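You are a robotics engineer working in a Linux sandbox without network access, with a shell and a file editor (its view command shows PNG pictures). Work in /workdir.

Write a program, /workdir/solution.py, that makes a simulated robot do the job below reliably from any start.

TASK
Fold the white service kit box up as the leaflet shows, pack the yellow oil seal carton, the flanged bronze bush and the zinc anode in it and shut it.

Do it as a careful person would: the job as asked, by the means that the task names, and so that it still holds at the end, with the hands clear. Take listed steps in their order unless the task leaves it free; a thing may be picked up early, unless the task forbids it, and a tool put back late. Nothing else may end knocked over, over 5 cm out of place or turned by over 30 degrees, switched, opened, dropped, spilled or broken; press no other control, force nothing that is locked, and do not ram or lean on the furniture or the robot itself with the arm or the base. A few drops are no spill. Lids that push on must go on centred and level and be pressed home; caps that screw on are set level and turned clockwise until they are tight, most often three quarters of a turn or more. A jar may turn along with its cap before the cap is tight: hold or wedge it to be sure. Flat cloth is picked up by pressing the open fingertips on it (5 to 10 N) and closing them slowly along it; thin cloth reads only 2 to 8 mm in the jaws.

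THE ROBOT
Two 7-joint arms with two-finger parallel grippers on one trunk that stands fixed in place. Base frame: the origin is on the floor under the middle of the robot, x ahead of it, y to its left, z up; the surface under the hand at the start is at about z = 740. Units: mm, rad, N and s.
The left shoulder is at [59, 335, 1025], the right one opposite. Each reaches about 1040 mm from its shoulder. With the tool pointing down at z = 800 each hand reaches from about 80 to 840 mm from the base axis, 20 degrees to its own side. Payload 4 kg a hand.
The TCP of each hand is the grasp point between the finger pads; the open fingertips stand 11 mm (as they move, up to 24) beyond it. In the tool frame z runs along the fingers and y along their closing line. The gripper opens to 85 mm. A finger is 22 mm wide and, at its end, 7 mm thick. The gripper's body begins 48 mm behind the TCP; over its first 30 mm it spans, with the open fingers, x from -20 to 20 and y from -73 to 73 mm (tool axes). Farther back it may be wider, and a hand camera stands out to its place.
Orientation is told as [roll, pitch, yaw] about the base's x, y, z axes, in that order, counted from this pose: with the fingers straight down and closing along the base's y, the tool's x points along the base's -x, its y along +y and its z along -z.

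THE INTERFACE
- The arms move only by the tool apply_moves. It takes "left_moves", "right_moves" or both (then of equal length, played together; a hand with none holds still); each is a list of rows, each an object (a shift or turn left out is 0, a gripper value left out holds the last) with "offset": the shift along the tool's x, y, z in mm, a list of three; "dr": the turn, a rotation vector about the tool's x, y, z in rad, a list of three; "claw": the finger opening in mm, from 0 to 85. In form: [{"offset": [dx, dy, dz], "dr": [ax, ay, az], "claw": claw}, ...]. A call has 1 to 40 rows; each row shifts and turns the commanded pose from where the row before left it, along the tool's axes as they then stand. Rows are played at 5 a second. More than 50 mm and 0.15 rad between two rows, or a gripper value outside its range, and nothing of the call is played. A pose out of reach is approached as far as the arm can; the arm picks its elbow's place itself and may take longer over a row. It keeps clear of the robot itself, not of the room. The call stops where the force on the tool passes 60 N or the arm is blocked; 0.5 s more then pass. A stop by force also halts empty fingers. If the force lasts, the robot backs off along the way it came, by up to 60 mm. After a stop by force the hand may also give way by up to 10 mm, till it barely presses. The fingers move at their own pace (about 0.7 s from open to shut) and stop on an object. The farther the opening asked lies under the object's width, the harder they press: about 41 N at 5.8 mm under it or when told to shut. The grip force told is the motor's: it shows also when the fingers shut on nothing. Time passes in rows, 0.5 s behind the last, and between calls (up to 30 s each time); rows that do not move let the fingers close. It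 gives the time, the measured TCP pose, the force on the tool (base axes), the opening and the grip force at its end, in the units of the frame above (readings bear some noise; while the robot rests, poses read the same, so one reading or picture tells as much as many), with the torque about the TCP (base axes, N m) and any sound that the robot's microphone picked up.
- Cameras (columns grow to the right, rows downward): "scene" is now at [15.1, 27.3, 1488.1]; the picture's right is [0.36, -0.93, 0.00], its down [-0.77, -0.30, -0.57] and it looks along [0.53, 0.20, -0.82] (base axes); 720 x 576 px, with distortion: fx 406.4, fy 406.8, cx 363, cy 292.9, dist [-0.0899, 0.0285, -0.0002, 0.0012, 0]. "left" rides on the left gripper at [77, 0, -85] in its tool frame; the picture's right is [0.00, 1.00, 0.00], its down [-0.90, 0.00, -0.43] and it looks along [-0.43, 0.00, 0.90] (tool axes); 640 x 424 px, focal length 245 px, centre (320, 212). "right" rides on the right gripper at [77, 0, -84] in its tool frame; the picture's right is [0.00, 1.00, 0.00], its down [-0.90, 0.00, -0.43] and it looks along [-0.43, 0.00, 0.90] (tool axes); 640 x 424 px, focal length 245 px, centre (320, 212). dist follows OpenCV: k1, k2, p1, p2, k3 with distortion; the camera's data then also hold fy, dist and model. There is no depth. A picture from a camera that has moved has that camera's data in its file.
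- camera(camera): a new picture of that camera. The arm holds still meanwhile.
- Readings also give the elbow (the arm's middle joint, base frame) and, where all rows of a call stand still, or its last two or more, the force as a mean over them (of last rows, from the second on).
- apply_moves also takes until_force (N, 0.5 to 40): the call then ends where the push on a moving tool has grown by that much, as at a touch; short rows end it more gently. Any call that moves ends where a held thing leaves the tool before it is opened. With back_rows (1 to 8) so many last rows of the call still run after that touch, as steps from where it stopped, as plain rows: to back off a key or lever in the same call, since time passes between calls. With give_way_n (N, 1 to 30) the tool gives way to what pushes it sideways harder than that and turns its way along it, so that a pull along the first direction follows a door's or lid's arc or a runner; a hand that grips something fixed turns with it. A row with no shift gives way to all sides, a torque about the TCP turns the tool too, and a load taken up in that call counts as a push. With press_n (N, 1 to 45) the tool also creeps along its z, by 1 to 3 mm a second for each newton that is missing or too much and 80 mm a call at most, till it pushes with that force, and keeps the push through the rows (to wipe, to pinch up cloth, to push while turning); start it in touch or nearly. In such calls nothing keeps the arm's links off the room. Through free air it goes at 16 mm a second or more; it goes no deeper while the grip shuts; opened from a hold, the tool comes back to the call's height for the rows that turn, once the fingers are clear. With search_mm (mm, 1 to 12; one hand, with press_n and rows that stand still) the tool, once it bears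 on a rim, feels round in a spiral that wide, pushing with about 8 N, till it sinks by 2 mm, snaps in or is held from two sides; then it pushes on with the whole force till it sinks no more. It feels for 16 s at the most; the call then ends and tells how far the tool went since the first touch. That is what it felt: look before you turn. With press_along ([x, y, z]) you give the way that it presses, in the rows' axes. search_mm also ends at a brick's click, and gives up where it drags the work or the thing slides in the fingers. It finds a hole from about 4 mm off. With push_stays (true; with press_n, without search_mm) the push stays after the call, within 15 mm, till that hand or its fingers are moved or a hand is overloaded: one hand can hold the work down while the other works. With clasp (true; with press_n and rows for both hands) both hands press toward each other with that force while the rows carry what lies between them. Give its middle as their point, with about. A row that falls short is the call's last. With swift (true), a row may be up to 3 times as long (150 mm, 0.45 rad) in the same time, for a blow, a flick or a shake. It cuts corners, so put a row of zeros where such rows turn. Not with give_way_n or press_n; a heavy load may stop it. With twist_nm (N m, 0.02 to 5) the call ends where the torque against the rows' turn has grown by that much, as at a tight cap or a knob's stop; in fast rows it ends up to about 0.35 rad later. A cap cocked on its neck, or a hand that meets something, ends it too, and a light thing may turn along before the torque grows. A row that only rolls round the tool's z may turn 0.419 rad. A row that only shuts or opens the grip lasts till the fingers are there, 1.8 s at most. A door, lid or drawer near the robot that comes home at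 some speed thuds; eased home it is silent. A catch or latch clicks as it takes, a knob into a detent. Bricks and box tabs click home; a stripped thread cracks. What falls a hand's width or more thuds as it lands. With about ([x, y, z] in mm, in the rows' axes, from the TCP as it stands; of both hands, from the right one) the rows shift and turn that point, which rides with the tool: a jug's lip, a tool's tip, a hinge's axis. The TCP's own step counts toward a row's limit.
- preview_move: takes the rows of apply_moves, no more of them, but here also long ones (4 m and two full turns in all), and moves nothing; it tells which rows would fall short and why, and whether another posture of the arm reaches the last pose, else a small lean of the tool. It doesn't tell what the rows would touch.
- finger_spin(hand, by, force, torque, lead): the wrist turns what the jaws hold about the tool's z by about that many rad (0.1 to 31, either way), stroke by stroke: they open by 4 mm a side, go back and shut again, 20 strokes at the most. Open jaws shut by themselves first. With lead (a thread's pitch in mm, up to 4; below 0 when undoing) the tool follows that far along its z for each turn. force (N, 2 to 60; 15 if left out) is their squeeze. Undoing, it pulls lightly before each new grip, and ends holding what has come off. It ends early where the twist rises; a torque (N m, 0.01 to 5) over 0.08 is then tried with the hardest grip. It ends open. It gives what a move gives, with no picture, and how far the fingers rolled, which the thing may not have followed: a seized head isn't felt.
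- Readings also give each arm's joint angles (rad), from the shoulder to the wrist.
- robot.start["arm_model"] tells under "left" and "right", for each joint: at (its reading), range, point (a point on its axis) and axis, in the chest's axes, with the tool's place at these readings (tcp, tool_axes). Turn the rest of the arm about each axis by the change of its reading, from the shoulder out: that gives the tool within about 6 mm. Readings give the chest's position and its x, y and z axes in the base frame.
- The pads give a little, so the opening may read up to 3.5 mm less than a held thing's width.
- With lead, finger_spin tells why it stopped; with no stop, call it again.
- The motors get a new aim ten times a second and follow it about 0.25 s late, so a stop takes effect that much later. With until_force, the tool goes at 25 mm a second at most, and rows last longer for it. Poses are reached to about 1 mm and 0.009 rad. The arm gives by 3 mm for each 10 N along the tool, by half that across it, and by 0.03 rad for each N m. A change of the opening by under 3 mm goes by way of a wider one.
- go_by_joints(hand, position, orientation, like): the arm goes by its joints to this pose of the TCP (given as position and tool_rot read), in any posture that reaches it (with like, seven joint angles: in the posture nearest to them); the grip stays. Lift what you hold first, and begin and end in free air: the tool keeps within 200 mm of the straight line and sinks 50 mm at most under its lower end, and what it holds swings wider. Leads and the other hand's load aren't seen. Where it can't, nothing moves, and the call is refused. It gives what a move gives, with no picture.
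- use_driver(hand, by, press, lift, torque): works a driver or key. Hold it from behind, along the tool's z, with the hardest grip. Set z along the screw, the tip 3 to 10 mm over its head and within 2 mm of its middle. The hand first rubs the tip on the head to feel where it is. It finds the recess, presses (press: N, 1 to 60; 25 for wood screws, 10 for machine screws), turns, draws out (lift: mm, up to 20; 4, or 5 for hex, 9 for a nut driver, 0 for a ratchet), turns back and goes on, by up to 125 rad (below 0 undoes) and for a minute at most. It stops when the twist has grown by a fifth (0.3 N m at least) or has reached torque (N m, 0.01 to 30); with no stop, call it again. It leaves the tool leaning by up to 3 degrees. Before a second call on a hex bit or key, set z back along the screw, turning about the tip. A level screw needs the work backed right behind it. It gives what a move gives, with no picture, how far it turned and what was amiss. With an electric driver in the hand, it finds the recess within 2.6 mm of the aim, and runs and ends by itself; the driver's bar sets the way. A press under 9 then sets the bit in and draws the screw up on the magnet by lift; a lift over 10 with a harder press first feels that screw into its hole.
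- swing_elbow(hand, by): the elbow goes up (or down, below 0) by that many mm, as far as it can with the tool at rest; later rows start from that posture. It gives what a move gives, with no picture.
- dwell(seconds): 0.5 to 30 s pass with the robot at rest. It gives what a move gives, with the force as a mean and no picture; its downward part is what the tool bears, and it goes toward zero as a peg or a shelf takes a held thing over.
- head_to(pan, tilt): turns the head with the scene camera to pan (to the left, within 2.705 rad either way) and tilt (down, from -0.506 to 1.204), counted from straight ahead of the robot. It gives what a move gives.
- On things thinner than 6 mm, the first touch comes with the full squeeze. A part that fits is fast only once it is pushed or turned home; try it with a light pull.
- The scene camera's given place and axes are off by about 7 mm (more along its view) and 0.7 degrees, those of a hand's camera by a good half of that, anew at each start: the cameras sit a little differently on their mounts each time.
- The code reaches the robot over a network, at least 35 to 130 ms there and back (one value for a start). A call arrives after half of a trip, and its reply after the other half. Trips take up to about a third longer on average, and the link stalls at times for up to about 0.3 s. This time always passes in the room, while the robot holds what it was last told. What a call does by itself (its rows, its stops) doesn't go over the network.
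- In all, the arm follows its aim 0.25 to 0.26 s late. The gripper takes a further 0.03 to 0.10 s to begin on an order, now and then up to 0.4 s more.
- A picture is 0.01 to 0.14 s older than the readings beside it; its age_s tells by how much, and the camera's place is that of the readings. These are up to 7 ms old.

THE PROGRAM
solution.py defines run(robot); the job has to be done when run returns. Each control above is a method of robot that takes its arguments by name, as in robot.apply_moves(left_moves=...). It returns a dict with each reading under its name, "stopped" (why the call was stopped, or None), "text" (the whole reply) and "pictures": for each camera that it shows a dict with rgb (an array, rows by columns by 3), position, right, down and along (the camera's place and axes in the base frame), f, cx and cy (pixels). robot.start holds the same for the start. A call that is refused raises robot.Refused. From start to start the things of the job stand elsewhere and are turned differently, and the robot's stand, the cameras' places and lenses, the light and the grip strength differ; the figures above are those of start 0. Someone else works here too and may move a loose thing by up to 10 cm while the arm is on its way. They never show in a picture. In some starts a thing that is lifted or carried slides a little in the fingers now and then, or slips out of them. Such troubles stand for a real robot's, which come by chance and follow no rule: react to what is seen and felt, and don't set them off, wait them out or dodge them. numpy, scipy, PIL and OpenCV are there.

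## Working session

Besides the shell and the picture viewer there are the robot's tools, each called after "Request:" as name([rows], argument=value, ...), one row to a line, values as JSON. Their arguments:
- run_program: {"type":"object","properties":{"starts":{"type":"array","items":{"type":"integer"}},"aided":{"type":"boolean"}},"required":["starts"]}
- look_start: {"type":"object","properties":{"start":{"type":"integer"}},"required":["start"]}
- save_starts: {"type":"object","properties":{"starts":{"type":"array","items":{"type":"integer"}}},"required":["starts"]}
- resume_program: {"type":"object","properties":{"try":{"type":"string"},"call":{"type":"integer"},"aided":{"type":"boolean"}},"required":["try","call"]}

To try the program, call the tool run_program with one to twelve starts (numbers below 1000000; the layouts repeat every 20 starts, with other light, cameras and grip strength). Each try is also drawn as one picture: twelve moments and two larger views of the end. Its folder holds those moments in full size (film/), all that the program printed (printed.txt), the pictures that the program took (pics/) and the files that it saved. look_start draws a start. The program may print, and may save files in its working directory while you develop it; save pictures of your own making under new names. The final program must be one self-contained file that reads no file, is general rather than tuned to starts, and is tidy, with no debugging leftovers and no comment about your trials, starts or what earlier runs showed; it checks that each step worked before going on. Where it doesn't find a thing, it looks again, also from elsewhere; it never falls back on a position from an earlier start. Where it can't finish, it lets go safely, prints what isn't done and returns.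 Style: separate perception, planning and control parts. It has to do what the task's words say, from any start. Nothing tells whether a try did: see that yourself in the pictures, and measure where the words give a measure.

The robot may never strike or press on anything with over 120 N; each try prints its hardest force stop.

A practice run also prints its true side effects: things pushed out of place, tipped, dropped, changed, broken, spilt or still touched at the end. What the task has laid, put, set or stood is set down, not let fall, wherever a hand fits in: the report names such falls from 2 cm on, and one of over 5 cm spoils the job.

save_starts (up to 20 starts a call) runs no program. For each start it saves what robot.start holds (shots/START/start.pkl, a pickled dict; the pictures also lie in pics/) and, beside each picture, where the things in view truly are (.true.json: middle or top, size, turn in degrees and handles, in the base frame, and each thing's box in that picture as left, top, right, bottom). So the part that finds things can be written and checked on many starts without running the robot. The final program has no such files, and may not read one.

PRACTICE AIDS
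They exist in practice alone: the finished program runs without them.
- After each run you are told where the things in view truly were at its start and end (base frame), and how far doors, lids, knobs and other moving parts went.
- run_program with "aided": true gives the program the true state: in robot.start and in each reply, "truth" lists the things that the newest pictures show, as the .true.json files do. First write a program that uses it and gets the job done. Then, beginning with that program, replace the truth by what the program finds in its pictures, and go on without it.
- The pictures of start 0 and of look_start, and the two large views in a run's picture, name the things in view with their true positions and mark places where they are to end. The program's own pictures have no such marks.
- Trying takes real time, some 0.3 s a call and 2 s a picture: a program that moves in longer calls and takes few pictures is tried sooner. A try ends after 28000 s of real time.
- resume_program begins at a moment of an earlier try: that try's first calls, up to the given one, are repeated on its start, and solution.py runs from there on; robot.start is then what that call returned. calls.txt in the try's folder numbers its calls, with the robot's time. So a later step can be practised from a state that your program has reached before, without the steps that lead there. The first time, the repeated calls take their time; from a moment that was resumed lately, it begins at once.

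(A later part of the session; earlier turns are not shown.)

```bash
cd /workdir; wc -l src/*.py dev/*.py dev/*.sh; cat src/a_model.py
```

```text
   182 src/a_model.py
   316 src/b_see.py
   373 src/c_plan.py
   168 src/d_control.py
   308 src/e_job.py
    26 dev/base0.py
    80 dev/base1.py
    13 dev/e16.py
     2 dev/e17.py
     2 dev/e18.py
     7 dev/e19.py
     8 dev/e20.py
     7 dev/e21.py
     2 dev/e22.py
    17 dev/e23.py
     2 dev/e24.py
     2 dev/e25.py
     4 dev/e26.py
     2 dev/e27.py
     2 dev/e28.py
     7 dev/e29.py
    27 dev/fitc.py
    21 dev/geo.py
    91 dev/hook.py
    23 dev/lg.py
    63 dev/steps1.py
    28 dev/steps2.py
    82 dev/steps3.py
    45 dev/steps4.py
    59 dev/steps5.py
    70 dev/steps6.py
    18 dev/t1.py
    21 dev/t2.py
    20 dev/t3.py
    18 dev/t4.py
    19 dev/v.py
    10 dev/build.sh
     2 dev/p.sh
     3 dev/tr.sh
  2150 total
"""Folds the roll-end service kit box, packs three parts in it and shuts it.

The file has five parts: the model of the box, perception, planning, control and the job.
Lengths are in mm, forces in N and angles in degrees. The box's own frame has its origin on
the bench under the middle of the floor, U towards the lid, V to the left and Z up.
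"""
import itertools
import re
from dataclasses import dataclass, field, replace

import cv2
import numpy as np
from scipy.ndimage import map_coordinates
from scipy.spatial.transform import Rotation

# ======================================================================================
# Model
# ======================================================================================

U, V, Z = np.eye(3)
HANDS = ("left", "right")
SIDE = {"left": 1, "right": -1}
OTHER = {"left": "right", "right": "left"}

BENCH_Z = 740.0
CARD = 2.6
HALF = CARD / 2
FLOOR_U, FLOOR_V = 64.1, 101.6
WALL, WALL_TOP, INNER_WALL = 43.1, 7.0, 42.0
EAR_U = 60.6
LID, LID_V, WING, FLAP = 117.6, 97.0, 34.5, 35.2
LID_U = FLOOR_U + WALL
FLAP_U = LID_U + LID
RIDGE_U = -FLOOR_U + WALL_TOP / 2
RIM_Z = WALL + CARD


def vec(*values):
    return np.array(values, float)


def turn(vector):
    """Rotation matrix for a rotation vector given in degrees."""
    return cv2.Rodrigues(np.radians(np.asarray(vector, float)))[0]


def swung(out, angle):
    """Direction and inner normal of a panel that lay along `out` and is folded by `angle`."""
    c, s = np.cos(np.radians(angle)), np.sin(np.radians(angle))
    return c * out + s * Z, c * Z - s * out


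def wrapped(angle, period=360.0):
    return (angle + period / 2) % period - period / 2


@dataclass(frozen=True)
class Place:
    """A frame that lies on the bench."""
    x: float = 0.0
    y: float = 0.0
    yaw: float = 0.0

    @property
    def axes(self):
        return turn(self.yaw * Z)

    def world(self, points):
        return np.asarray(points, float) @ self.axes.T + (self.x, self.y, BENCH_Z)

    def local(self, points):
        return (np.asarray(points, float) - (self.x, self.y, BENCH_Z)) @ self.axes

    def towards(self, other, share):
        return Place(self.x + share * (other.x - self.x), self.y + share * (other.y - self.y),
                     self.yaw + share * wrapped(other.yaw - self.yaw))

    def distance(self, other):
        return float(np.hypot(other.x - self.x, other.y - self.y))


BASE = Place()


@dataclass(frozen=True)
class Panel:
    """A stiff piece of the blank. Its outline starts and ends on the crease to its parent."""
    parent: str
    out: np.ndarray
    outline: np.ndarray


def _panel(parent, out, start, profile, centre=0.0):
    """`profile` lists (distance from the crease, position along it) for each corner."""
    along = V if out[0] else U
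    corners = [(start + depth) * out + (centre + place) * along + HALF * Z for depth, place in profile]
    return Panel(parent, out, np.array(corners))


def _strip(depth, half, far_half=None):
    far_half = far_half or half
    return [(0, -half), (depth, -far_half), (depth, far_half), (0, half)]


def _blank():
    panels = {
        "floor": _panel("", U, -FLOOR_U, _strip(2 * FLOOR_U, FLOOR_V)),
        "front wall": _panel("floor", -U, FLOOR_U, _strip(WALL, 102.5)),
        "wall top": _panel("front wall", -U, LID_U, _strip(WALL_TOP, 98)),
        "inner wall": _panel("wall top", -U, LID_U + WALL_TOP, _strip(INNER_WALL, 98, 96)),
        "back wall": _panel("floor", U, FLOOR_U, _strip(WALL, 101)),
        "lid": _panel("back wall", U, LID_U, _strip(LID, LID_V)),
        "flap": _panel("lid", U, FLAP_U, _strip(FLAP, 92, 82)),
    }
    wing = [(0, 6.6), (6, 7.6), (14, 13), (21, 20.6), (28, 31.4), (WING, 46), (WING, 98), (0, 110)]
    for hand, s in SIDE.items():
        side = f"{hand} side"
        panels[side] = _panel("floor", s * V, FLOOR_V, _strip(WALL, EAR_U))
        for end, out, length in (("front", -U, 55.4), ("back", U, 49.4)):
            ear = [(0, 104), (length, 104), (length, 133), (length - 18, 143), (0, 143)]
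            panels[f"{hand} {end} ear"] = _panel(side, out, EAR_U, [(d, s * v) for d, v in ear])
        panels[f"{hand} wing"] = _panel("lid", s * V, LID_V, wing, LID_U)
    return panels


PANELS = _blank()
FLAT = {name: 0.0 for name in PANELS if name != "floor"}


def fold_up(shape):
    """Rotation and shift of every panel in the box's frame, given the angle of every crease."""
    moves = {"floor": (np.eye(3), np.zeros(3))}
    for name, panel in PANELS.items():
        if panel.parent:
            rotation, shift = moves[panel.parent]
            crease = panel.outline[0]
            own = turn(shape[name] * vec(panel.out[1], -panel.out[0], 0))
            moves[name] = rotation @ own, rotation @ (crease - own @ crease) + shift
    return moves


def slab(name, moves):
    """Corners of both faces of a folded panel."""
    rotation, shift = moves[name]
    outline = PANELS[name].outline
    return np.vstack([outline + HALF * Z, outline - HALF * Z]) @ rotation.T + shift


@dataclass(frozen=True)
class Box:
    """Where the box stands and how far each crease is folded."""
    place: Place
    shape: dict

    def folded(self, angles):
        return replace(self, shape={**self.shape, **angles})


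@dataclass(frozen=True)
class Part:
    """A thing to pack: its footprint, its height, the width that the jaws meet and its spot."""
    name: str
    colour: str
    length: float
    width: float
    height: float
    grip: float
    symmetry: float
    spot: float


PARTS = (
    Part("oil seal carton", "yellow", 54, 54, 18, 54, 90, 57),
    Part("bronze bush", "bronze", 40, 40, 22, 32, 0, 2),
    Part("zinc anode", "zinc", 56, 30, 18, 30, 180, -55),
)


class Setback(Exception):
    """A step did not go as planned."""
```

```bash
cd /workdir; cat src/b_see.py
```

```text
# ======================================================================================
# Perception
# ======================================================================================

MOUNT_DOUBT = {"scene": [8.0] * 3 + [0.8] * 3, "left": [4.0] * 3 + [0.5] * 3, "right": [4.0] * 3 + [0.5] * 3}


def sample(image, pixels):
    """Values of an image between its pixels; zero outside."""
    return map_coordinates(image, [pixels[..., 1], pixels[..., 0]], order=1, mode="constant")


def ramp(values, low, high):
    return np.clip((values - low) / (high - low), 0, 1).astype(np.float32)


def disc(radius):
    return cv2.getStructuringElement(cv2.MORPH_ELLIPSE, (2 * radius + 1, 2 * radius + 1))


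class View:
    """One picture, its camera and what each pixel's colour says.

    `mount` is the camera's shift and turn from its stated pose, in its own axes; `limbs` are
    spheres (x, y, z, radius) round the parts of the robot that may hide the bench.
    """

    def __init__(self, camera, picture, mount, limbs):
        self.camera, self.mount = camera, mount
        self.position = np.array(picture["position"], float)
        self.axes = np.array([picture[key] for key in ("right", "down", "along")], float)
        self.focal = vec(picture["f"], picture.get("fy", picture["f"]))
        self.centre = vec(picture["cx"], picture["cy"])
        self.lens = np.array(picture.get("dist", np.zeros(5)), float)
        self.rgb = np.asarray(picture["rgb"], np.float32)
        self.size = self.rgb.shape[:2]
        self._classify(limbs)

    def _classify(self, limbs):
        smooth = cv2.GaussianBlur(self.rgb, (0, 0), 0.8)
        red, green, blue = cv2.split(smooth)
        self.light = smooth.mean(axis=2)
        self.slopes = np.gradient(np.log(smooth + 15), axis=(1, 0))
        self.tint = green - 0.65 * red - 0.35 * blue
        greenness = self.tint / (self.light + 8)
        saturation = 1 - smooth.min(axis=2) / (smooth.max(axis=2) + 1)
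        bench = ramp(greenness, 0.06, 0.12) * ramp(saturation, 0.6, 0.45)
        self.bench_light = float(np.median(self.light[bench > 0.9])) if (bench > 0.9).any() else 100.0
        black = (self.light < 0.42 * self.bench_light) & (bench < 0.5)
        black = cv2.morphologyEx(black.astype(np.uint8), cv2.MORPH_OPEN, disc(3))
        hidden = cv2.dilate(black, disc(2 if self.camera == "scene" else 7))
        for centre, radius in zip(limbs[:, :3], limbs[:, 3]):
            depth = self.depth(centre)
            if depth > radius:
                x, y = np.clip(self.project(centre), -4000, 4000).astype(int).tolist()
                cv2.circle(hidden, (x, y), int(self.focal[0] * radius / depth), 1, -1)
        self.open = (1 - hidden).astype(np.float32)
        self.bench = bench
        self.card = (1 - bench) * ramp(saturation, 0.6, 0.45) * ramp(self.light / self.bench_light, 0.3, 0.5) * self.open

    def contrast(self, pixels, directions):
        """How fast the colour changes along `directions` at these pixels."""
        along_x, along_y = (cv2.remap(slope, pixels[None].astype(np.float32), None, cv2.INTER_LINEAR)[0] for slope in self.slopes)
        return np.linalg.norm(along_x * directions[:, :1] + along_y * directions[:, 1:], axis=1)

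    def depth(self, points):
        return (points - self.position) @ self.axes[2]

    @property
    def eye(self):
        return self.position + self.mount[:3] @ self.axes

    def project(self, points, mount=None):
        mount = self.mount if mount is None else mount
        seen = ((points - self.position) @ self.axes.T - mount[:3]) @ turn(mount[3:])
        flat = seen[..., :2] / np.maximum(seen[..., 2:], 15.0)
        k1, k2, p1, p2, k3 = self.lens
        x, y = flat[..., 0], flat[..., 1]
        r2 = np.minimum(x * x + y * y, 2.0)
        scale = 1 + r2 * (k1 + r2 * (k2 + r2 * k3))
        bent = np.stack([x * scale + 2 * p1 * x * y + p2 * (r2 + 2 * x * x),
                         y * scale + 2 * p2 * x * y + p1 * (r2 + 2 * y * y)], axis=-1)
        return bent * self.focal + self.centre


class Chart:
    """A square grid on a level plane, onto which pictures are mapped."""

    def __init__(self, x, y, reach, cell, z=BENCH_Z):
        self.cell, self.z = cell, z
        self.count = 2 * int(reach / cell) + 1
        self.corner = vec(x, y) - (self.count // 2) * cell
        steps = np.arange(self.count) * cell
        xs, ys = np.meshgrid(steps + self.corner[0], steps + self.corner[1])
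        self.points = np.stack([xs, ys, np.full_like(xs, z)], axis=-1)

    def map(self, view, *images):
        pixels = view.project(self.points).astype(np.float32)
        return [cv2.remap(image, pixels, None, cv2.INTER_LINEAR) for image in images]

    def cells(self, points):
        return (points[..., :2] - self.corner) / self.cell


class Rim:
    """Points along the edges of all panels."""

    def __init__(self, spacing=5.0):
        points, tangents, owners, on_crease = [], [], [], []
        for index, panel in enumerate(PANELS.values()):
            for start, end in zip(panel.outline, np.roll(panel.outline, -1, axis=0)):
                length = np.linalg.norm(end - start)
                count = int(length / spacing)
                for share in (np.arange(count) + 0.5) / max(count, 1):
                    points.append(start + share * (end - start))
                    tangents.append((end - start) / length)
                    owners.append(index)
                    on_crease.append((end == panel.outline[0]).all())
        self.points, self.tangents, self.owners, self.on_crease = map(np.array, (points, tangents, owners, on_crease))

    @staticmethod
    def placed(box, points, owners, moves=None):
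        moves = list((moves or fold_up(box.shape)).values())
        rotations = np.array([rotation for rotation, _ in moves])[owners]
        shifts = np.array([shift for _, shift in moves])[owners]
        return box.place.world(np.einsum("nij,nj->ni", rotations, points) + shifts)

    def outline(self, view, box):
        """The points on the box's silhouette: flat point, panel, pixel and outward normal."""
        moves = fold_up(box.shape)
        covered = np.zeros(view.size, np.uint8)
        for name in PANELS:
            corners = np.clip(view.project(box.place.world(slab(name, moves))), -4000, 4000)
            cv2.fillConvexPoly(covered, cv2.convexHull(np.round(16 * corners).astype(np.int32)), 1, shift=4)
        top, bottom, ahead = (view.project(self.placed(box, self.points + offset, self.owners, moves))
                              for offset in (HALF * Z, -HALF * Z, HALF * Z + self.tangents))
        across = (ahead - top) @ np.array([[0, 1.0], [-1, 0]])
        across /= np.linalg.norm(across, axis=1, keepdims=True) + 1e-9
        found = []
        for normals in (across, -across):
            upper = (((top - bottom) * normals).sum(axis=1) > 0)[:, None]
            pixels = np.where(upper, top, bottom)
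            keep = (pixels > 4).all(axis=1) & (pixels < np.array(view.size[::-1]) - 5).all(axis=1)
            for gap in (1.7, 4.0):
                keep &= sample(covered, np.round(pixels + gap * normals)) == 0
            points = self.points + np.where(upper, HALF, -HALF) * Z
            found.append((points[keep], self.owners[keep], pixels[keep], normals[keep]))
        return [np.concatenate(column) for column in zip(*found)]


RIM = Rim()


def edge_offsets(view, pixels, normals, reach):
    """How far along each normal the card gives way to the bench; NaN where it does not."""
    steps = np.arange(-reach - 2.5, reach + 2.51, 0.5)
    tangents = normals[:, ::-1] * (1, -1)
    lines = pixels[:, None] + steps[:, None] * normals[:, None]
    tint = np.mean([sample(view.tint, lines + side * tangents[:, None]) for side in (-1.5, 0, 1.5)], axis=0)
    rise = (tint[:, 4:] - tint[:, :-4])[:, 2:-2]
    fits = (sample(view.card, lines[:, :-10]) > 0.5) & (sample(view.bench * view.open, lines[:, 10:]) > 0.5)
    before, here, after = rise[:, :-2], rise[:, 1:-1], rise[:, 2:]
    peaks = fits & (here >= before) & (here > after) & (here > 0.035 * view.bench_light)
    best = np.argmax(np.where(peaks, here, -1), axis=1)
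    pick = np.arange(len(pixels)), best
    bend = np.minimum(before[pick] - 2 * here[pick] + after[pick], -1e-6)
    offsets = steps[5:-5][best] + 0.25 * (before[pick] - after[pick]) / bend
    return np.where(peaks[pick], offsets, np.nan)


def fit_box(views, box, doubts, cameras=(), reaches=(12, 7, 4, 3)):
    """Moves the box until its silhouette lies on the card's edges in all views.

    `doubts` says how far each crease may differ from `box`; the mounts of `cameras` are fitted
    too, and updated. Returns the box and the number of edge points that agree with it.
    """
    creases = list(doubts)
    mounts = {view.camera: view.mount for view in views if view.camera in cameras}
    values = np.concatenate([[box.place.x, box.place.y, box.place.yaw],
                             [box.shape[name] for name in creases], *mounts.values()])
    prior = np.concatenate([values[:3 + len(creases)], np.zeros(6 * len(mounts))])
    spread = np.concatenate([[30, 30, 10], list(doubts.values()), *(MOUNT_DOUBT[name] for name in mounts)])

    def unpack(numbers):
        shaped = Box(Place(*numbers[:3]), {**box.shape, **dict(zip(creases, numbers[3:]))})
        return shaped, dict(zip(mounts, numbers[3 + len(creases):].reshape(-1, 6)))

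    def misses(numbers, matches):
        shaped, shifted = unpack(numbers)
        moves = fold_up(shaped.shape)
        return np.concatenate([
            ((view.project(Rim.placed(shaped, points, owners, moves), shifted.get(view.camera)) - targets) * normals).sum(axis=1)
            for view, points, owners, targets, normals in matches])

    for reach in reaches:
        matches = []
        for view in views:
            points, owners, pixels, normals = RIM.outline(view, unpack(values)[0])
            scale = view.focal[0] / np.linalg.norm(view.position - box.place.world(np.zeros(3)))
            offsets = edge_offsets(view, pixels, normals, np.ceil(reach * min(scale, 1.5)))
            good = ~np.isnan(offsets)
            targets = pixels[good] + offsets[good, None] * normals[good]
            matches.append((view, points[good], owners[good], targets, normals[good]))
        errors = misses(values, matches)
        slopes = np.array([misses(values + 0.05 * step, matches) - errors for step in np.eye(len(values))]).T / 0.05
        change = np.zeros(len(values))
        for width in np.geomspace(reach, 0.8, 8):
            weights = 1 / (1 + ((errors + slopes @ change) / width) ** 2) ** 2
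            normal = (slopes.T * weights) @ slopes + np.diag(spread ** -2.0)
            change = -np.linalg.solve(normal, slopes.T @ (weights * errors) + (values - prior) / spread ** 2)
        values = values + change
        for name, mount in unpack(values)[1].items():
            mounts[name][:] = mount
    return unpack(values)[0], int((np.abs(errors + slopes @ change) < 1.2).sum())


def unhidden(eye, points, moves):
    """Whether the line of sight to each point is free of card; all in the box's frame."""
    free = np.ones(len(points), bool)
    for name, (rotation, shift) in moves.items():
        start, ends = (eye - shift) @ rotation, (points - shift) @ rotation
        crosses = (start[2] - HALF) * (ends[:, 2] - HALF) < 0
        ends = ends[crosses]
        hits = start[:2] + (ends[:, :2] - start[:2]) * (start[2] - HALF) / (start[2] - ends[:, 2:])
        corners = PANELS[name].outline[:, :2]
        sides, spokes = np.roll(corners, -1, axis=0) - corners, hits[:, None] - corners
        turns = sides[:, 0] * spokes[..., 1] - sides[:, 1] * spokes[..., 0]
        free[crosses] &= ~((turns > 0).all(axis=1) | (turns < 0).all(axis=1))
    return free


def edge_support(views, box, names):
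    """How much of these panels' edges the pictures show where the model has them, less what they do not."""
    moves = fold_up(box.shape)
    chosen = np.isin(RIM.owners, [list(PANELS).index(name) for name in names]) & ~RIM.on_crease
    flat = np.vstack([RIM.points[chosen] + side * Z for side in (HALF, -HALF)])
    owners, tangents = np.tile(RIM.owners[chosen], 2), np.tile(RIM.tangents[chosen], (2, 1))
    points, ahead = (Rim.placed(box, flat + offset, owners, moves) for offset in (0, tangents))
    total = 0.0
    for view in views:
        pixels = view.project(points)
        along = view.project(ahead) - pixels
        length = np.linalg.norm(along, axis=1)
        along /= length[:, None] + 1e-9
        across = along[:, ::-1] * (1, -1)
        strength = np.max([view.contrast(pixels + shift * across, across) - 0.5 * view.contrast(pixels + shift * across, along)
                           for shift in (-1, 0, 1)], axis=0)
        weight = (sample(view.open, pixels) > 0.9) * unhidden(box.place.local(view.eye), box.place.local(points), moves)
        total += (weight * np.minimum(length, 1) * (ramp(strength, 0.02, 0.14) - 0.35)).sum()
    return total


def carried_by(name):
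    """This panel and all that hang on it."""
    return [name] + [child for other, panel in PANELS.items() if panel.parent == name for child in carried_by(other)]


def scan_crease(views, box, name):
    """The angle at which a crease's panels best match the pictures."""
    names = carried_by(name)
    angles = np.arange(-24.0 if "ear" in name else 0.0, 135, 3)
    support = np.array([edge_support(views, box.folded({name: angle}), names) for angle in angles])
    return float(angles[np.argmax(np.convolve(support, (0.25, 0.5, 0.25), "same"))])


def search_box(view, shape, around, reach, yaws):
    """The place within `reach` of `around` where the box's silhouette best matches the picture."""
    margin = 300
    chart = Chart(around.x, around.y, reach + margin, 4.0)
    stamp = Chart(around.x, around.y, margin, chart.cell)
    card, bench = chart.map(view, view.card, view.bench * view.open)
    moves = fold_up(shape)
    best = (-np.inf, around)
    for yaw in yaws:
        inside = np.zeros((stamp.count, stamp.count), np.uint8)
        for name in PANELS:
            rays = replace(around, yaw=yaw).world(slab(name, moves)) - view.eye
            shadow = view.eye + rays * (BENCH_Z - view.eye[2]) / rays[:, 2:]
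            cv2.fillConvexPoly(inside, cv2.convexHull(np.round(stamp.cells(shadow)).astype(np.int32)), 1)
        border = inside - cv2.erode(inside, disc(3))
        ring = cv2.dilate(inside, disc(3)) - inside
        inside, border, ring = ((mask / mask.sum()).astype(np.float32) for mask in (inside, border, ring))
        score = (cv2.matchTemplate(card, border - 0.5 * ring, cv2.TM_CCORR)
                 + cv2.matchTemplate(bench, ring - border - inside, cv2.TM_CCORR))
        _, top, _, cell = cv2.minMaxLoc(score)
        x, y = chart.corner + (np.array(cell) + stamp.count // 2) * chart.cell
        best = max(best, (top, Place(x, y, wrapped(yaw))), key=lambda entry: entry[0])
    return best


class Bench:
    """The bench's near edge and the free room on it, from a picture with the flat blank in it."""

    def __init__(self, view, place):
        self.chart = Chart(550, 100, 620, 4.0)
        bench, visible = self.chart.map(view, view.bench, view.open)
        free = cv2.morphologyEx((bench > 0.5).astype(np.uint8), cv2.MORPH_OPEN, disc(1))
        xs, ys = self.chart.points[..., 0], self.chart.points[..., 1]
        rows = (np.abs(ys[:, 0] - 100) < 400) & (free.sum(axis=1) > 20)
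        self.edge = float(np.percentile(xs[0][np.argmax(free[rows], axis=1)], 30))
        blank = np.zeros_like(free)
        for panel in PANELS.values():
            cv2.fillConvexPoly(blank, np.round(self.chart.cells(place.world(panel.outline))).astype(np.int32), 1)
        taken = (free == 0) & (cv2.dilate(blank, disc(3)) == 0) & (xs > self.edge + 16)
        taken = cv2.morphologyEx(taken.astype(np.uint8), cv2.MORPH_OPEN, disc(1))
        self.room = cv2.distanceTransform(1 - taken, cv2.DIST_L2, 5) * self.chart.cell

    def clearance(self, points):
        """Distance from each point to the nearest thing on the bench."""
        return sample(self.room, self.chart.cells(points))


def locate(views, box, creases):
    return fit_box(views, box, {name: 2.0 for name in box.shape if box.shape[name] > 5})[0]
```

```bash
cd /workdir; cat src/c_plan.py
```

```text
# ======================================================================================
# Planning
# ======================================================================================

SHOULDER = {hand: vec(60, 335 * s, 1025) for hand, s in SIDE.items()}
WRIST = 333.0
FINGERTIPS = np.array([[x, y, z] for x in (-11, 11) for y, z in ((-6, 0), (6, 0), (-11.5, 6), (11.5, 6))], float)
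NO_PUSH = np.zeros(3)
CLEAR_Z = 72.0


@dataclass(frozen=True)
class Stance:
    """How a hand is turned: its spin about the vertical and the wrist's lean to the back and left."""
    spin: float
    back: float = 0.0
    left: float = 0.0

    @property
    def axes(self):
        return turn(self.back * V) @ turn(-self.left * U) @ turn(self.spin * Z)

    def extent(self, direction):
        """How far the closed fingertips stand out from their middle in this direction."""
        return float(np.max(FINGERTIPS @ self.axes.T @ direction))

    def at(self, tip, opening=0.0, push=NO_PUSH, claw=None):
        return Pose(np.asarray(tip, float), self.axes, opening, push, opening if claw is None else claw)

    def against(self, point, direction, force):
        """Closed fingertips pressing on a face at `point`."""
        return self.at(point - direction * self.extent(direction), push=force * direction)


@dataclass(frozen=True)
class Pose:
    """The middle between the fingertips, the hand's turn, the gap of the fingers and their push."""
    tip: np.ndarray
    axes: np.ndarray
    opening: float
    push: np.ndarray
    claw: float

    def shifted(self, by):
        return replace(self, tip=self.tip + by, push=NO_PUSH)

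    def raised_to(self, z):
        return self.shifted(Z * max(0.0, z - self.tip[2]))

    def pushing(self, push):
        return replace(self, push=push)


def upright(hand):
    return Stance(180 * SIDE[hand])


def parked(hand, spin=None):
    """Beside the box and out of the scene camera's view of it."""
    return Stance(180 * SIDE[hand] if spin is None else spin).at((40, 215 * SIDE[hand], 130))


# ---- Where to work and how to get the blank there ----

def along_outline(corners, spacing=15.0):
    corners = np.array([(u, v, 0) for u, v in corners], float)
    return np.vstack([np.linspace(a, b, int(np.linalg.norm(b - a) / spacing) + 1, endpoint=False)
                      for a, b in zip(corners, np.roll(corners, -1, axis=0))])


def mirrored(half):
    return half + [(u, -v) for u, v in half[::-1]]


BLANK_OUTLINE = along_outline(mirrored([(-158, 98), (-116, 143), (110, 143), (205, 132), (260, 82)]))
WORK_OUTLINE = along_outline(mirrored([(-195, 135), (-110, 160), (-20, 180), (20, 180), (195, 168), (270, 100), (312, 65)]))
WORK_REACHES = {"left": [(286, 10), (-96, 134), (0, 165), (177, 150)],
                "right": [(-187, -20), (-60, -20), (177, -70), (2, 57), (-96, -134)]}
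HANDLES = {"left": vec(195, 55, CARD), "right": vec(-30, -60, CARD)}
EASIEST = Place(420, 140, 0)


def reach_margin(hand, tips):
    distance = np.linalg.norm(tips + WRIST * Z - SHOULDER[hand], axis=-1)
    return np.minimum(distance - 245, 725 - distance)


def work_merit(bench, xs, ys, yaw):
    """Rates places for the box by the room round it and by how easily both arms get at it."""
    def spread(points):
        return Place(0, 0, yaw).world(points) + np.stack([xs, ys, 0 * xs], axis=-1)[:, None]

    room = bench.clearance(spread(WORK_OUTLINE)).min(axis=1)
    support = spread([(-FLOOR_U, v, 0) for v in (-FLOOR_V, FLOOR_V)])[..., 0].min(axis=1) - bench.edge
    reach = np.min([reach_margin(hand, spread([(u, v, 0) for u, v in tips])).min(axis=1)
                    for hand, tips in WORK_REACHES.items()], axis=0)
    return (np.interp(room, [0, 1, 12, 40], [-150, -30, 0, 8]) + np.interp(support, [-60, 5, 20, 40], [-300, -40, 0, 4])
            + np.interp(reach, [-100, 0, 25, 70], [-300, -30, 0, 20])
            - 0.03 * np.hypot(xs - EASIEST.x, ys - EASIEST.y) - 0.5 * abs(yaw))


def work_place(bench):
    xs, ys = (grid.ravel() for grid in np.meshgrid(np.arange(320.0, 541, 5), np.arange(0.0, 381, 5)))
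    options = []
    for yaw in range(-15, 16, 5):
        merit = work_merit(bench, xs, ys, yaw)
        best = int(np.argmax(merit))
        options.append((merit[best], Place(xs[best], ys[best], yaw)))
    return max(options, key=lambda option: option[0])[1]


def drag_route(bench, start, goal):
    """Places from `start` to `goal`: slide to where there is room to turn, turn, and slide on."""
    def route(x, y):
        stops = [start, Place(x, y, start.yaw), Place(x, y, goal.yaw), goal]
        places = [start]
        for a, b in zip(stops, stops[1:]):
            count = int(np.ceil(max(a.distance(b) / 14, abs(wrapped(b.yaw - a.yaw)) / 4)))
            places += [a.towards(b, (index + 1) / count) for index in range(count)]
        return places

    def merit(places):
        room = bench.clearance(np.array([place.world(BLANK_OUTLINE) for place in places])).min(axis=1)
        inside = np.array([place.world(HANDLES["right"])[0] for place in places]) - bench.edge
        return -len(places) - np.maximum(25 - room, 0).sum() - 2 * np.maximum(30 - inside, 0).sum()

    turning_spots = [(start.x, start.y)] + [(goal.x + dx, goal.y + dy) for dx in range(-60, 91, 30) for dy in range(-90, 121, 30)]
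    return max((route(x, y) for x, y in turning_spots), key=merit)


def drag_path(hand, places, force):
    """Poses in the base frame that press on the blank and take it along."""
    points = BASE.local([place.world(HANDLES[hand]) for place in places])
    spans = SHOULDER[hand][:2] - points[:, :2]
    span = spans[np.argmax(np.linalg.norm(spans, axis=1))]
    lean = np.degrees(np.arcsin(np.clip((np.linalg.norm(span) - 650) / WRIST, 0, 0.55))) * span / np.linalg.norm(span)
    return [Stance(180 * SIDE[hand], *lean).against(point, -Z, force) for point in points]


def survey_poses():
    """Pairs of poses from which each hand's camera sees the blank from two opposite sides."""
    return [{"left": Stance(270).at((50, 130, 150)), "right": Stance(-270).at((50, -130, 150))},
            {"left": Stance(90).at((50, 20, 150)), "right": parked("right", -180).shifted(-60 * V)},
            {"left": parked("left").shifted(60 * V), "right": Stance(-90).at((50, -20, 150))}]


# ---- Sides, wings and flap ----

@dataclass(frozen=True)
class Hold:
    """A hand that pins the box to the bench and leans against the other hand's push."""
    hand: str
    spot: tuple
    stance: Stance
    push: np.ndarray

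    @property
    def pose(self):
        return self.stance.against(vec(*self.spot, CARD), -Z, 0)


@dataclass(frozen=True)
class Fold:
    """A panel that a closed hand lifts off the bench by its edge and then bends past upright."""
    panel: str
    hand: str
    hinge: np.ndarray
    out: np.ndarray
    depth: float
    stiffness: float
    edge_push: float
    overbend: float
    rest: tuple
    hold: Hold

    @property
    def stance(self):
        return upright(self.hand)

    @property
    def flank(self):
        """Half the width of the fingertips towards the panel: at their end and farther up."""
        return (11.0, 11.0) if self.out[0] else (6.0, 11.5)

    def outside(self, gap, z):
        return self.stance.at((self.hinge + self.out * (self.depth + self.flank[0] + gap)) * (1, 1, 0) + Z * z)

    def on_edge(self, angle, extra=0.0):
        along, normal = swung(self.out, angle)
        tip = self.hinge + (self.depth - extra) * along - HALF * (normal if angle else 1.8 * Z) + self.flank[0] * self.out
        return self.stance.at(tip, push=self.stiffness * min(1, angle / 15) * normal - self.edge_push * along)

    def lift(self, extra):
        return [self.on_edge(angle, extra) for angle in np.arange(0, 61, 5)]

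    def behind(self, angle, force, preload=0.0):
        along, normal = swung(self.out, angle)
        overlap = np.interp(angle, [90, 130], [0.3, 0.18]) * self.depth
        tip = self.hinge + self.flank[1] * self.out - HALF * normal
        if angle <= 90:
            tip = tip + self.depth * along - overlap * Z
        else:
            tip = tip + (self.depth - overlap) * along
            tip = tip - normal * ((tip - self.hinge) @ normal + HALF + self.stance.extent(normal))
        return self.stance.at(np.maximum(tip, (-np.inf, -np.inf, 2)), push=force * normal - preload * along)

    def bend(self, top):
        return [self.behind(angle, np.interp(angle, [18, 32, 130, 146], [0, self.stiffness, self.stiffness, 11]),
                            np.interp(angle, [25, 60], [2 * self.stiffness - 6, 0]))
                for angle in np.linspace(18, top, 20)]

    def let_go(self, top):
        return [self.behind(angle, 0) for angle in (150, 130, 110, 90, 75, 60, 45) if self.rest[0] - 12 < angle < top]


def side_fold(hand):
    s = SIDE[hand]
    hold = Hold(OTHER[hand], (0, -45 * s), Stance(-180 * s, left=-12 * s), 4 * s * V - 36 * Z)
    return Fold(f"{hand} side", hand, vec(0, s * FLOOR_V, HALF), s * V, WALL, 3.6, 16, 144, (74, 100), hold)


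def wing_fold(hand):
    s = SIDE[hand]
    hold = Hold(OTHER[hand], (172, -45 * s), Stance(-180 * s, left=-12 * s), 4 * s * V - 36 * Z)
    return Fold(f"{hand} wing", hand, vec(177, s * LID_V, HALF), s * V, WING, 4.2, 16, 148, (84, 108), hold)


FLAP_FOLD = Fold("flap", "left", vec(FLAP_U, 15, HALF), U, FLAP, 7.0, 20, 106, (42, 66),
                 Hold("right", (165, -20), Stance(-270, left=-25), 6 * U - 40 * Z))


# ---- Ears ----

def ear_push(hand, end, angle):
    """The fingertips low against the outer face of an ear that is swung in by `angle`."""
    s, f = SIDE[hand], {"front": -1, "back": 1}[end]
    c, n = np.cos(np.radians(angle)), np.sin(np.radians(angle))
    along, normal = f * c * U - s * n * V, -f * n * U - s * c * V
    stance = Stance(180 * s, left=s * np.interp(angle, [50, 100], [6, 0]))
    return stance.against(vec(f * EAR_U, s * 102.2, 9) + 36 * along - HALF * normal, normal, 1.4)


def ear_paths(hand, end, top):
    """The way down beside the ear, the way that bends it and the way out again."""
    bend = [ear_push(hand, end, angle) for angle in np.linspace(0, top, 16)]
    beside = bend[0].shifted(24 * SIDE[hand] * V)
    back = [ear_push(hand, end, angle).pushing(NO_PUSH) for angle in (135, 110, 85, 62)]
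    return [beside.raised_to(CLEAR_Z), beside], bend + bend[-1:] * 14, back + [back[-1].raised_to(CLEAR_Z)]


def side_nudge(hand):
    """Sets a side upright again after its ears have levered it outwards."""
    fold = side_fold(hand)
    outside = fold.stance.at(140 * fold.out + 31 * Z)
    return ([outside.raised_to(CLEAR_Z), outside], [fold.behind(angle, 2) for angle in np.linspace(60, 95, 4)],
            [outside, outside.raised_to(CLEAR_Z)])


# ---- The front wall, which rolls over the ears and locks into the floor ----

ROLLER = Stance(-270)
FRONT_HINGE = vec(-FLOOR_U, -20, HALF)
FRONT_LIFT_HOLD = Hold("left", (-20, 30), Stance(180, 15, 12), -4 * V - 36 * Z)
FRONT_ROLL_HOLD = Hold("left", (28, 35), Stance(180, 15, 12), -4 * U - 33 * Z)


def front_edge(angle, extra=0.0):
    """The fingertips against the right edge of the front's strip, lifting it by friction."""
    along, normal = swung(-U, angle)
    tip = vec(-FLOOR_U, -108 + extra, HALF) + 76 * along - HALF * (normal if angle else 1.8 * Z)
    return ROLLER.at(tip, push=13 * V + 3.5 * min(1, angle / 15) * normal)


def front_round():
    """From the lifted edge round to the strip's free end."""
    clear = front_edge(45).shifted(-14 * V)
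    end = FRONT_HINGE - 112 * U
    return [clear, ROLLER.at(vec(end[0], clear.tip[1], 60)), ROLLER.at(end + 35 * Z), ROLLER.at(end + 2 * Z)]


def front_raise():
    poses = []
    for angle in np.linspace(10, 90, 13):
        along, normal = swung(-U, angle)
        tip = FRONT_HINGE + 91 * along - HALF * normal - 11.5 * U - np.interp(angle, [40, 80], [14, 22]) * Z
        poses.append(ROLLER.at(np.maximum(tip, (-np.inf, -np.inf, 2)),
                               push=3.2 * normal - np.interp(angle, [30, 65], [7, 0]) * along))
    return poses


def on_inner_wall(wall, top, inner, distance):
    """A point on the inner wall's outer face and its inward normal, for these three crease angles."""
    point = FRONT_HINGE
    for length, angle in ((WALL, wall), (WALL_TOP, wall + top), (distance, wall + top + inner)):
        along, normal = swung(-U, angle)
        point = point + length * along
    return point - HALF * normal, normal


def front_tip_over():
    """Bends the strip over the ears, lets the wall ease back off them and bends it again."""
    stages = [(90, top, 10, np.interp(top, [0, 75], [20, 30]), 7) for top in np.linspace(5, 75, 8)]
    stages += [(82, 55, 7, 30, 3), (72, 45, 5, 30, 1.5), (78, 55, 7, 30, 3.5), (84, 68, 10, 30, 5)]
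    return [ROLLER.against(*on_inner_wall(*stage[:4]), stage[4]) for stage in stages]


def front_roll_in():
    """Opens the hand on the strip; one finger then backs the wall while the other swings the strip in."""
    def straddling(wall, top, inner, distance, force, opening=None, outer=None):
        point, normal = on_inner_wall(wall, top, inner, distance)
        point = point + Z * 6 * np.tan(np.radians(max(0, 180 - wall - top - inner)))
        opening = opening or point[0] - outer
        return ROLLER.at(point - U * opening / 2, opening, force * normal[2] * Z)

    poses = [straddling(84, 68, 10, 30, 5, opening) for opening in (6, 12, 18, 24, 30, 36, 42, 48, 48, 48, 48)]
    poses += [straddling(85, 80, 12, 32, 6, 52), straddling(85, 90, 12, 35, 7, 54), straddling(87, 95, 17, 36, 7, outer=-72)]
    for inner, force in ((28, 8), (40, 8), (52, 7), (62, 5)):
        poses += [straddling(89, 96, inner, 37, force, outer=-66)] * 4
    return poses


def front_pinch(tilt=0.0, push=NO_PUSH):
    """Both walls between the fingers, tilted about the front wall's foot."""
    stance = Stance(-270, back=tilt)
    tip = FRONT_HINGE + turn(tilt * V) @ vec(WALL_TOP / 2, 0, 8)
    return stance.at(tip, 10, push, claw=0)


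def on_ridge(stance, v):
    return stance.against(vec(RIDGE_U, v, RIM_Z), -Z, 0)


# ---- The lid ----

LID_RAISE_HOLD = Hold("right", (-20, -25), Stance(-15, -15, -20), -25 * Z)
RIDGE_STANCE = Stance(-15, -15, -20)
BLOCKER = Stance(-180, 15, -20)


def on_lid(wall, lid, distance):
    """A point on the lid's outer face and its inward normal."""
    along, normal = swung(U, wall + lid)
    return vec(FLOOR_U, 0, HALF) + WALL * swung(U, wall)[0] + distance * along - HALF * normal, normal


def flap_grip(wall, opening=0.0, pull=0.0, back_off=0.0):
    """The fingers round the standing flap while the back wall is raised by `wall`."""
    point, normal = on_lid(wall, 0, LID + pull)
    stance = Stance(270, back=-np.interp(wall, [15, 80], [0, 35]))
    return stance.at(point + HALF * normal + 20 * V + stance.axes @ Z * (13 + back_off), opening)


def lid_push(wall, lid, inset, opening, tilt=0.0, force=1.5):
    """The far finger on the lid, `inset` from the flap's crease; the near one in front of the flap."""
    point, normal = on_lid(wall, lid, LID - inset)
    point = point + U * inset * max(0.0, normal[2])
    return Stance(270, back=-tilt).at(point + 15 * V - turn(-tilt * V) @ U * opening / 2, opening, force * normal)


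def lid_tuck():
    """The near finger draws the flap in behind the front wall, and the far one lowers the lid."""
    stages = [(66, 24, 3, 1), (66, 32, 6, 3), (66, 40, 9, 5), (66, 46, 10, 7), (70, 45, 10, 7), (74, 44, 10, 7), (78, 43, 10, 7)]
    poses = []
    for lid, inset, tilt, force in stages:
        pose = lid_push(90, lid, inset, 46, tilt)
        poses += [pose.pushing(pose.push + force * U)] * 2
    return poses, [back_block(force) for *_, force in stages for _ in range(2)]


def back_block(force=0.0):
    return BLOCKER.against(vec(FLOOR_U + HALF + 1.5, 10, 22), -U, force)
```

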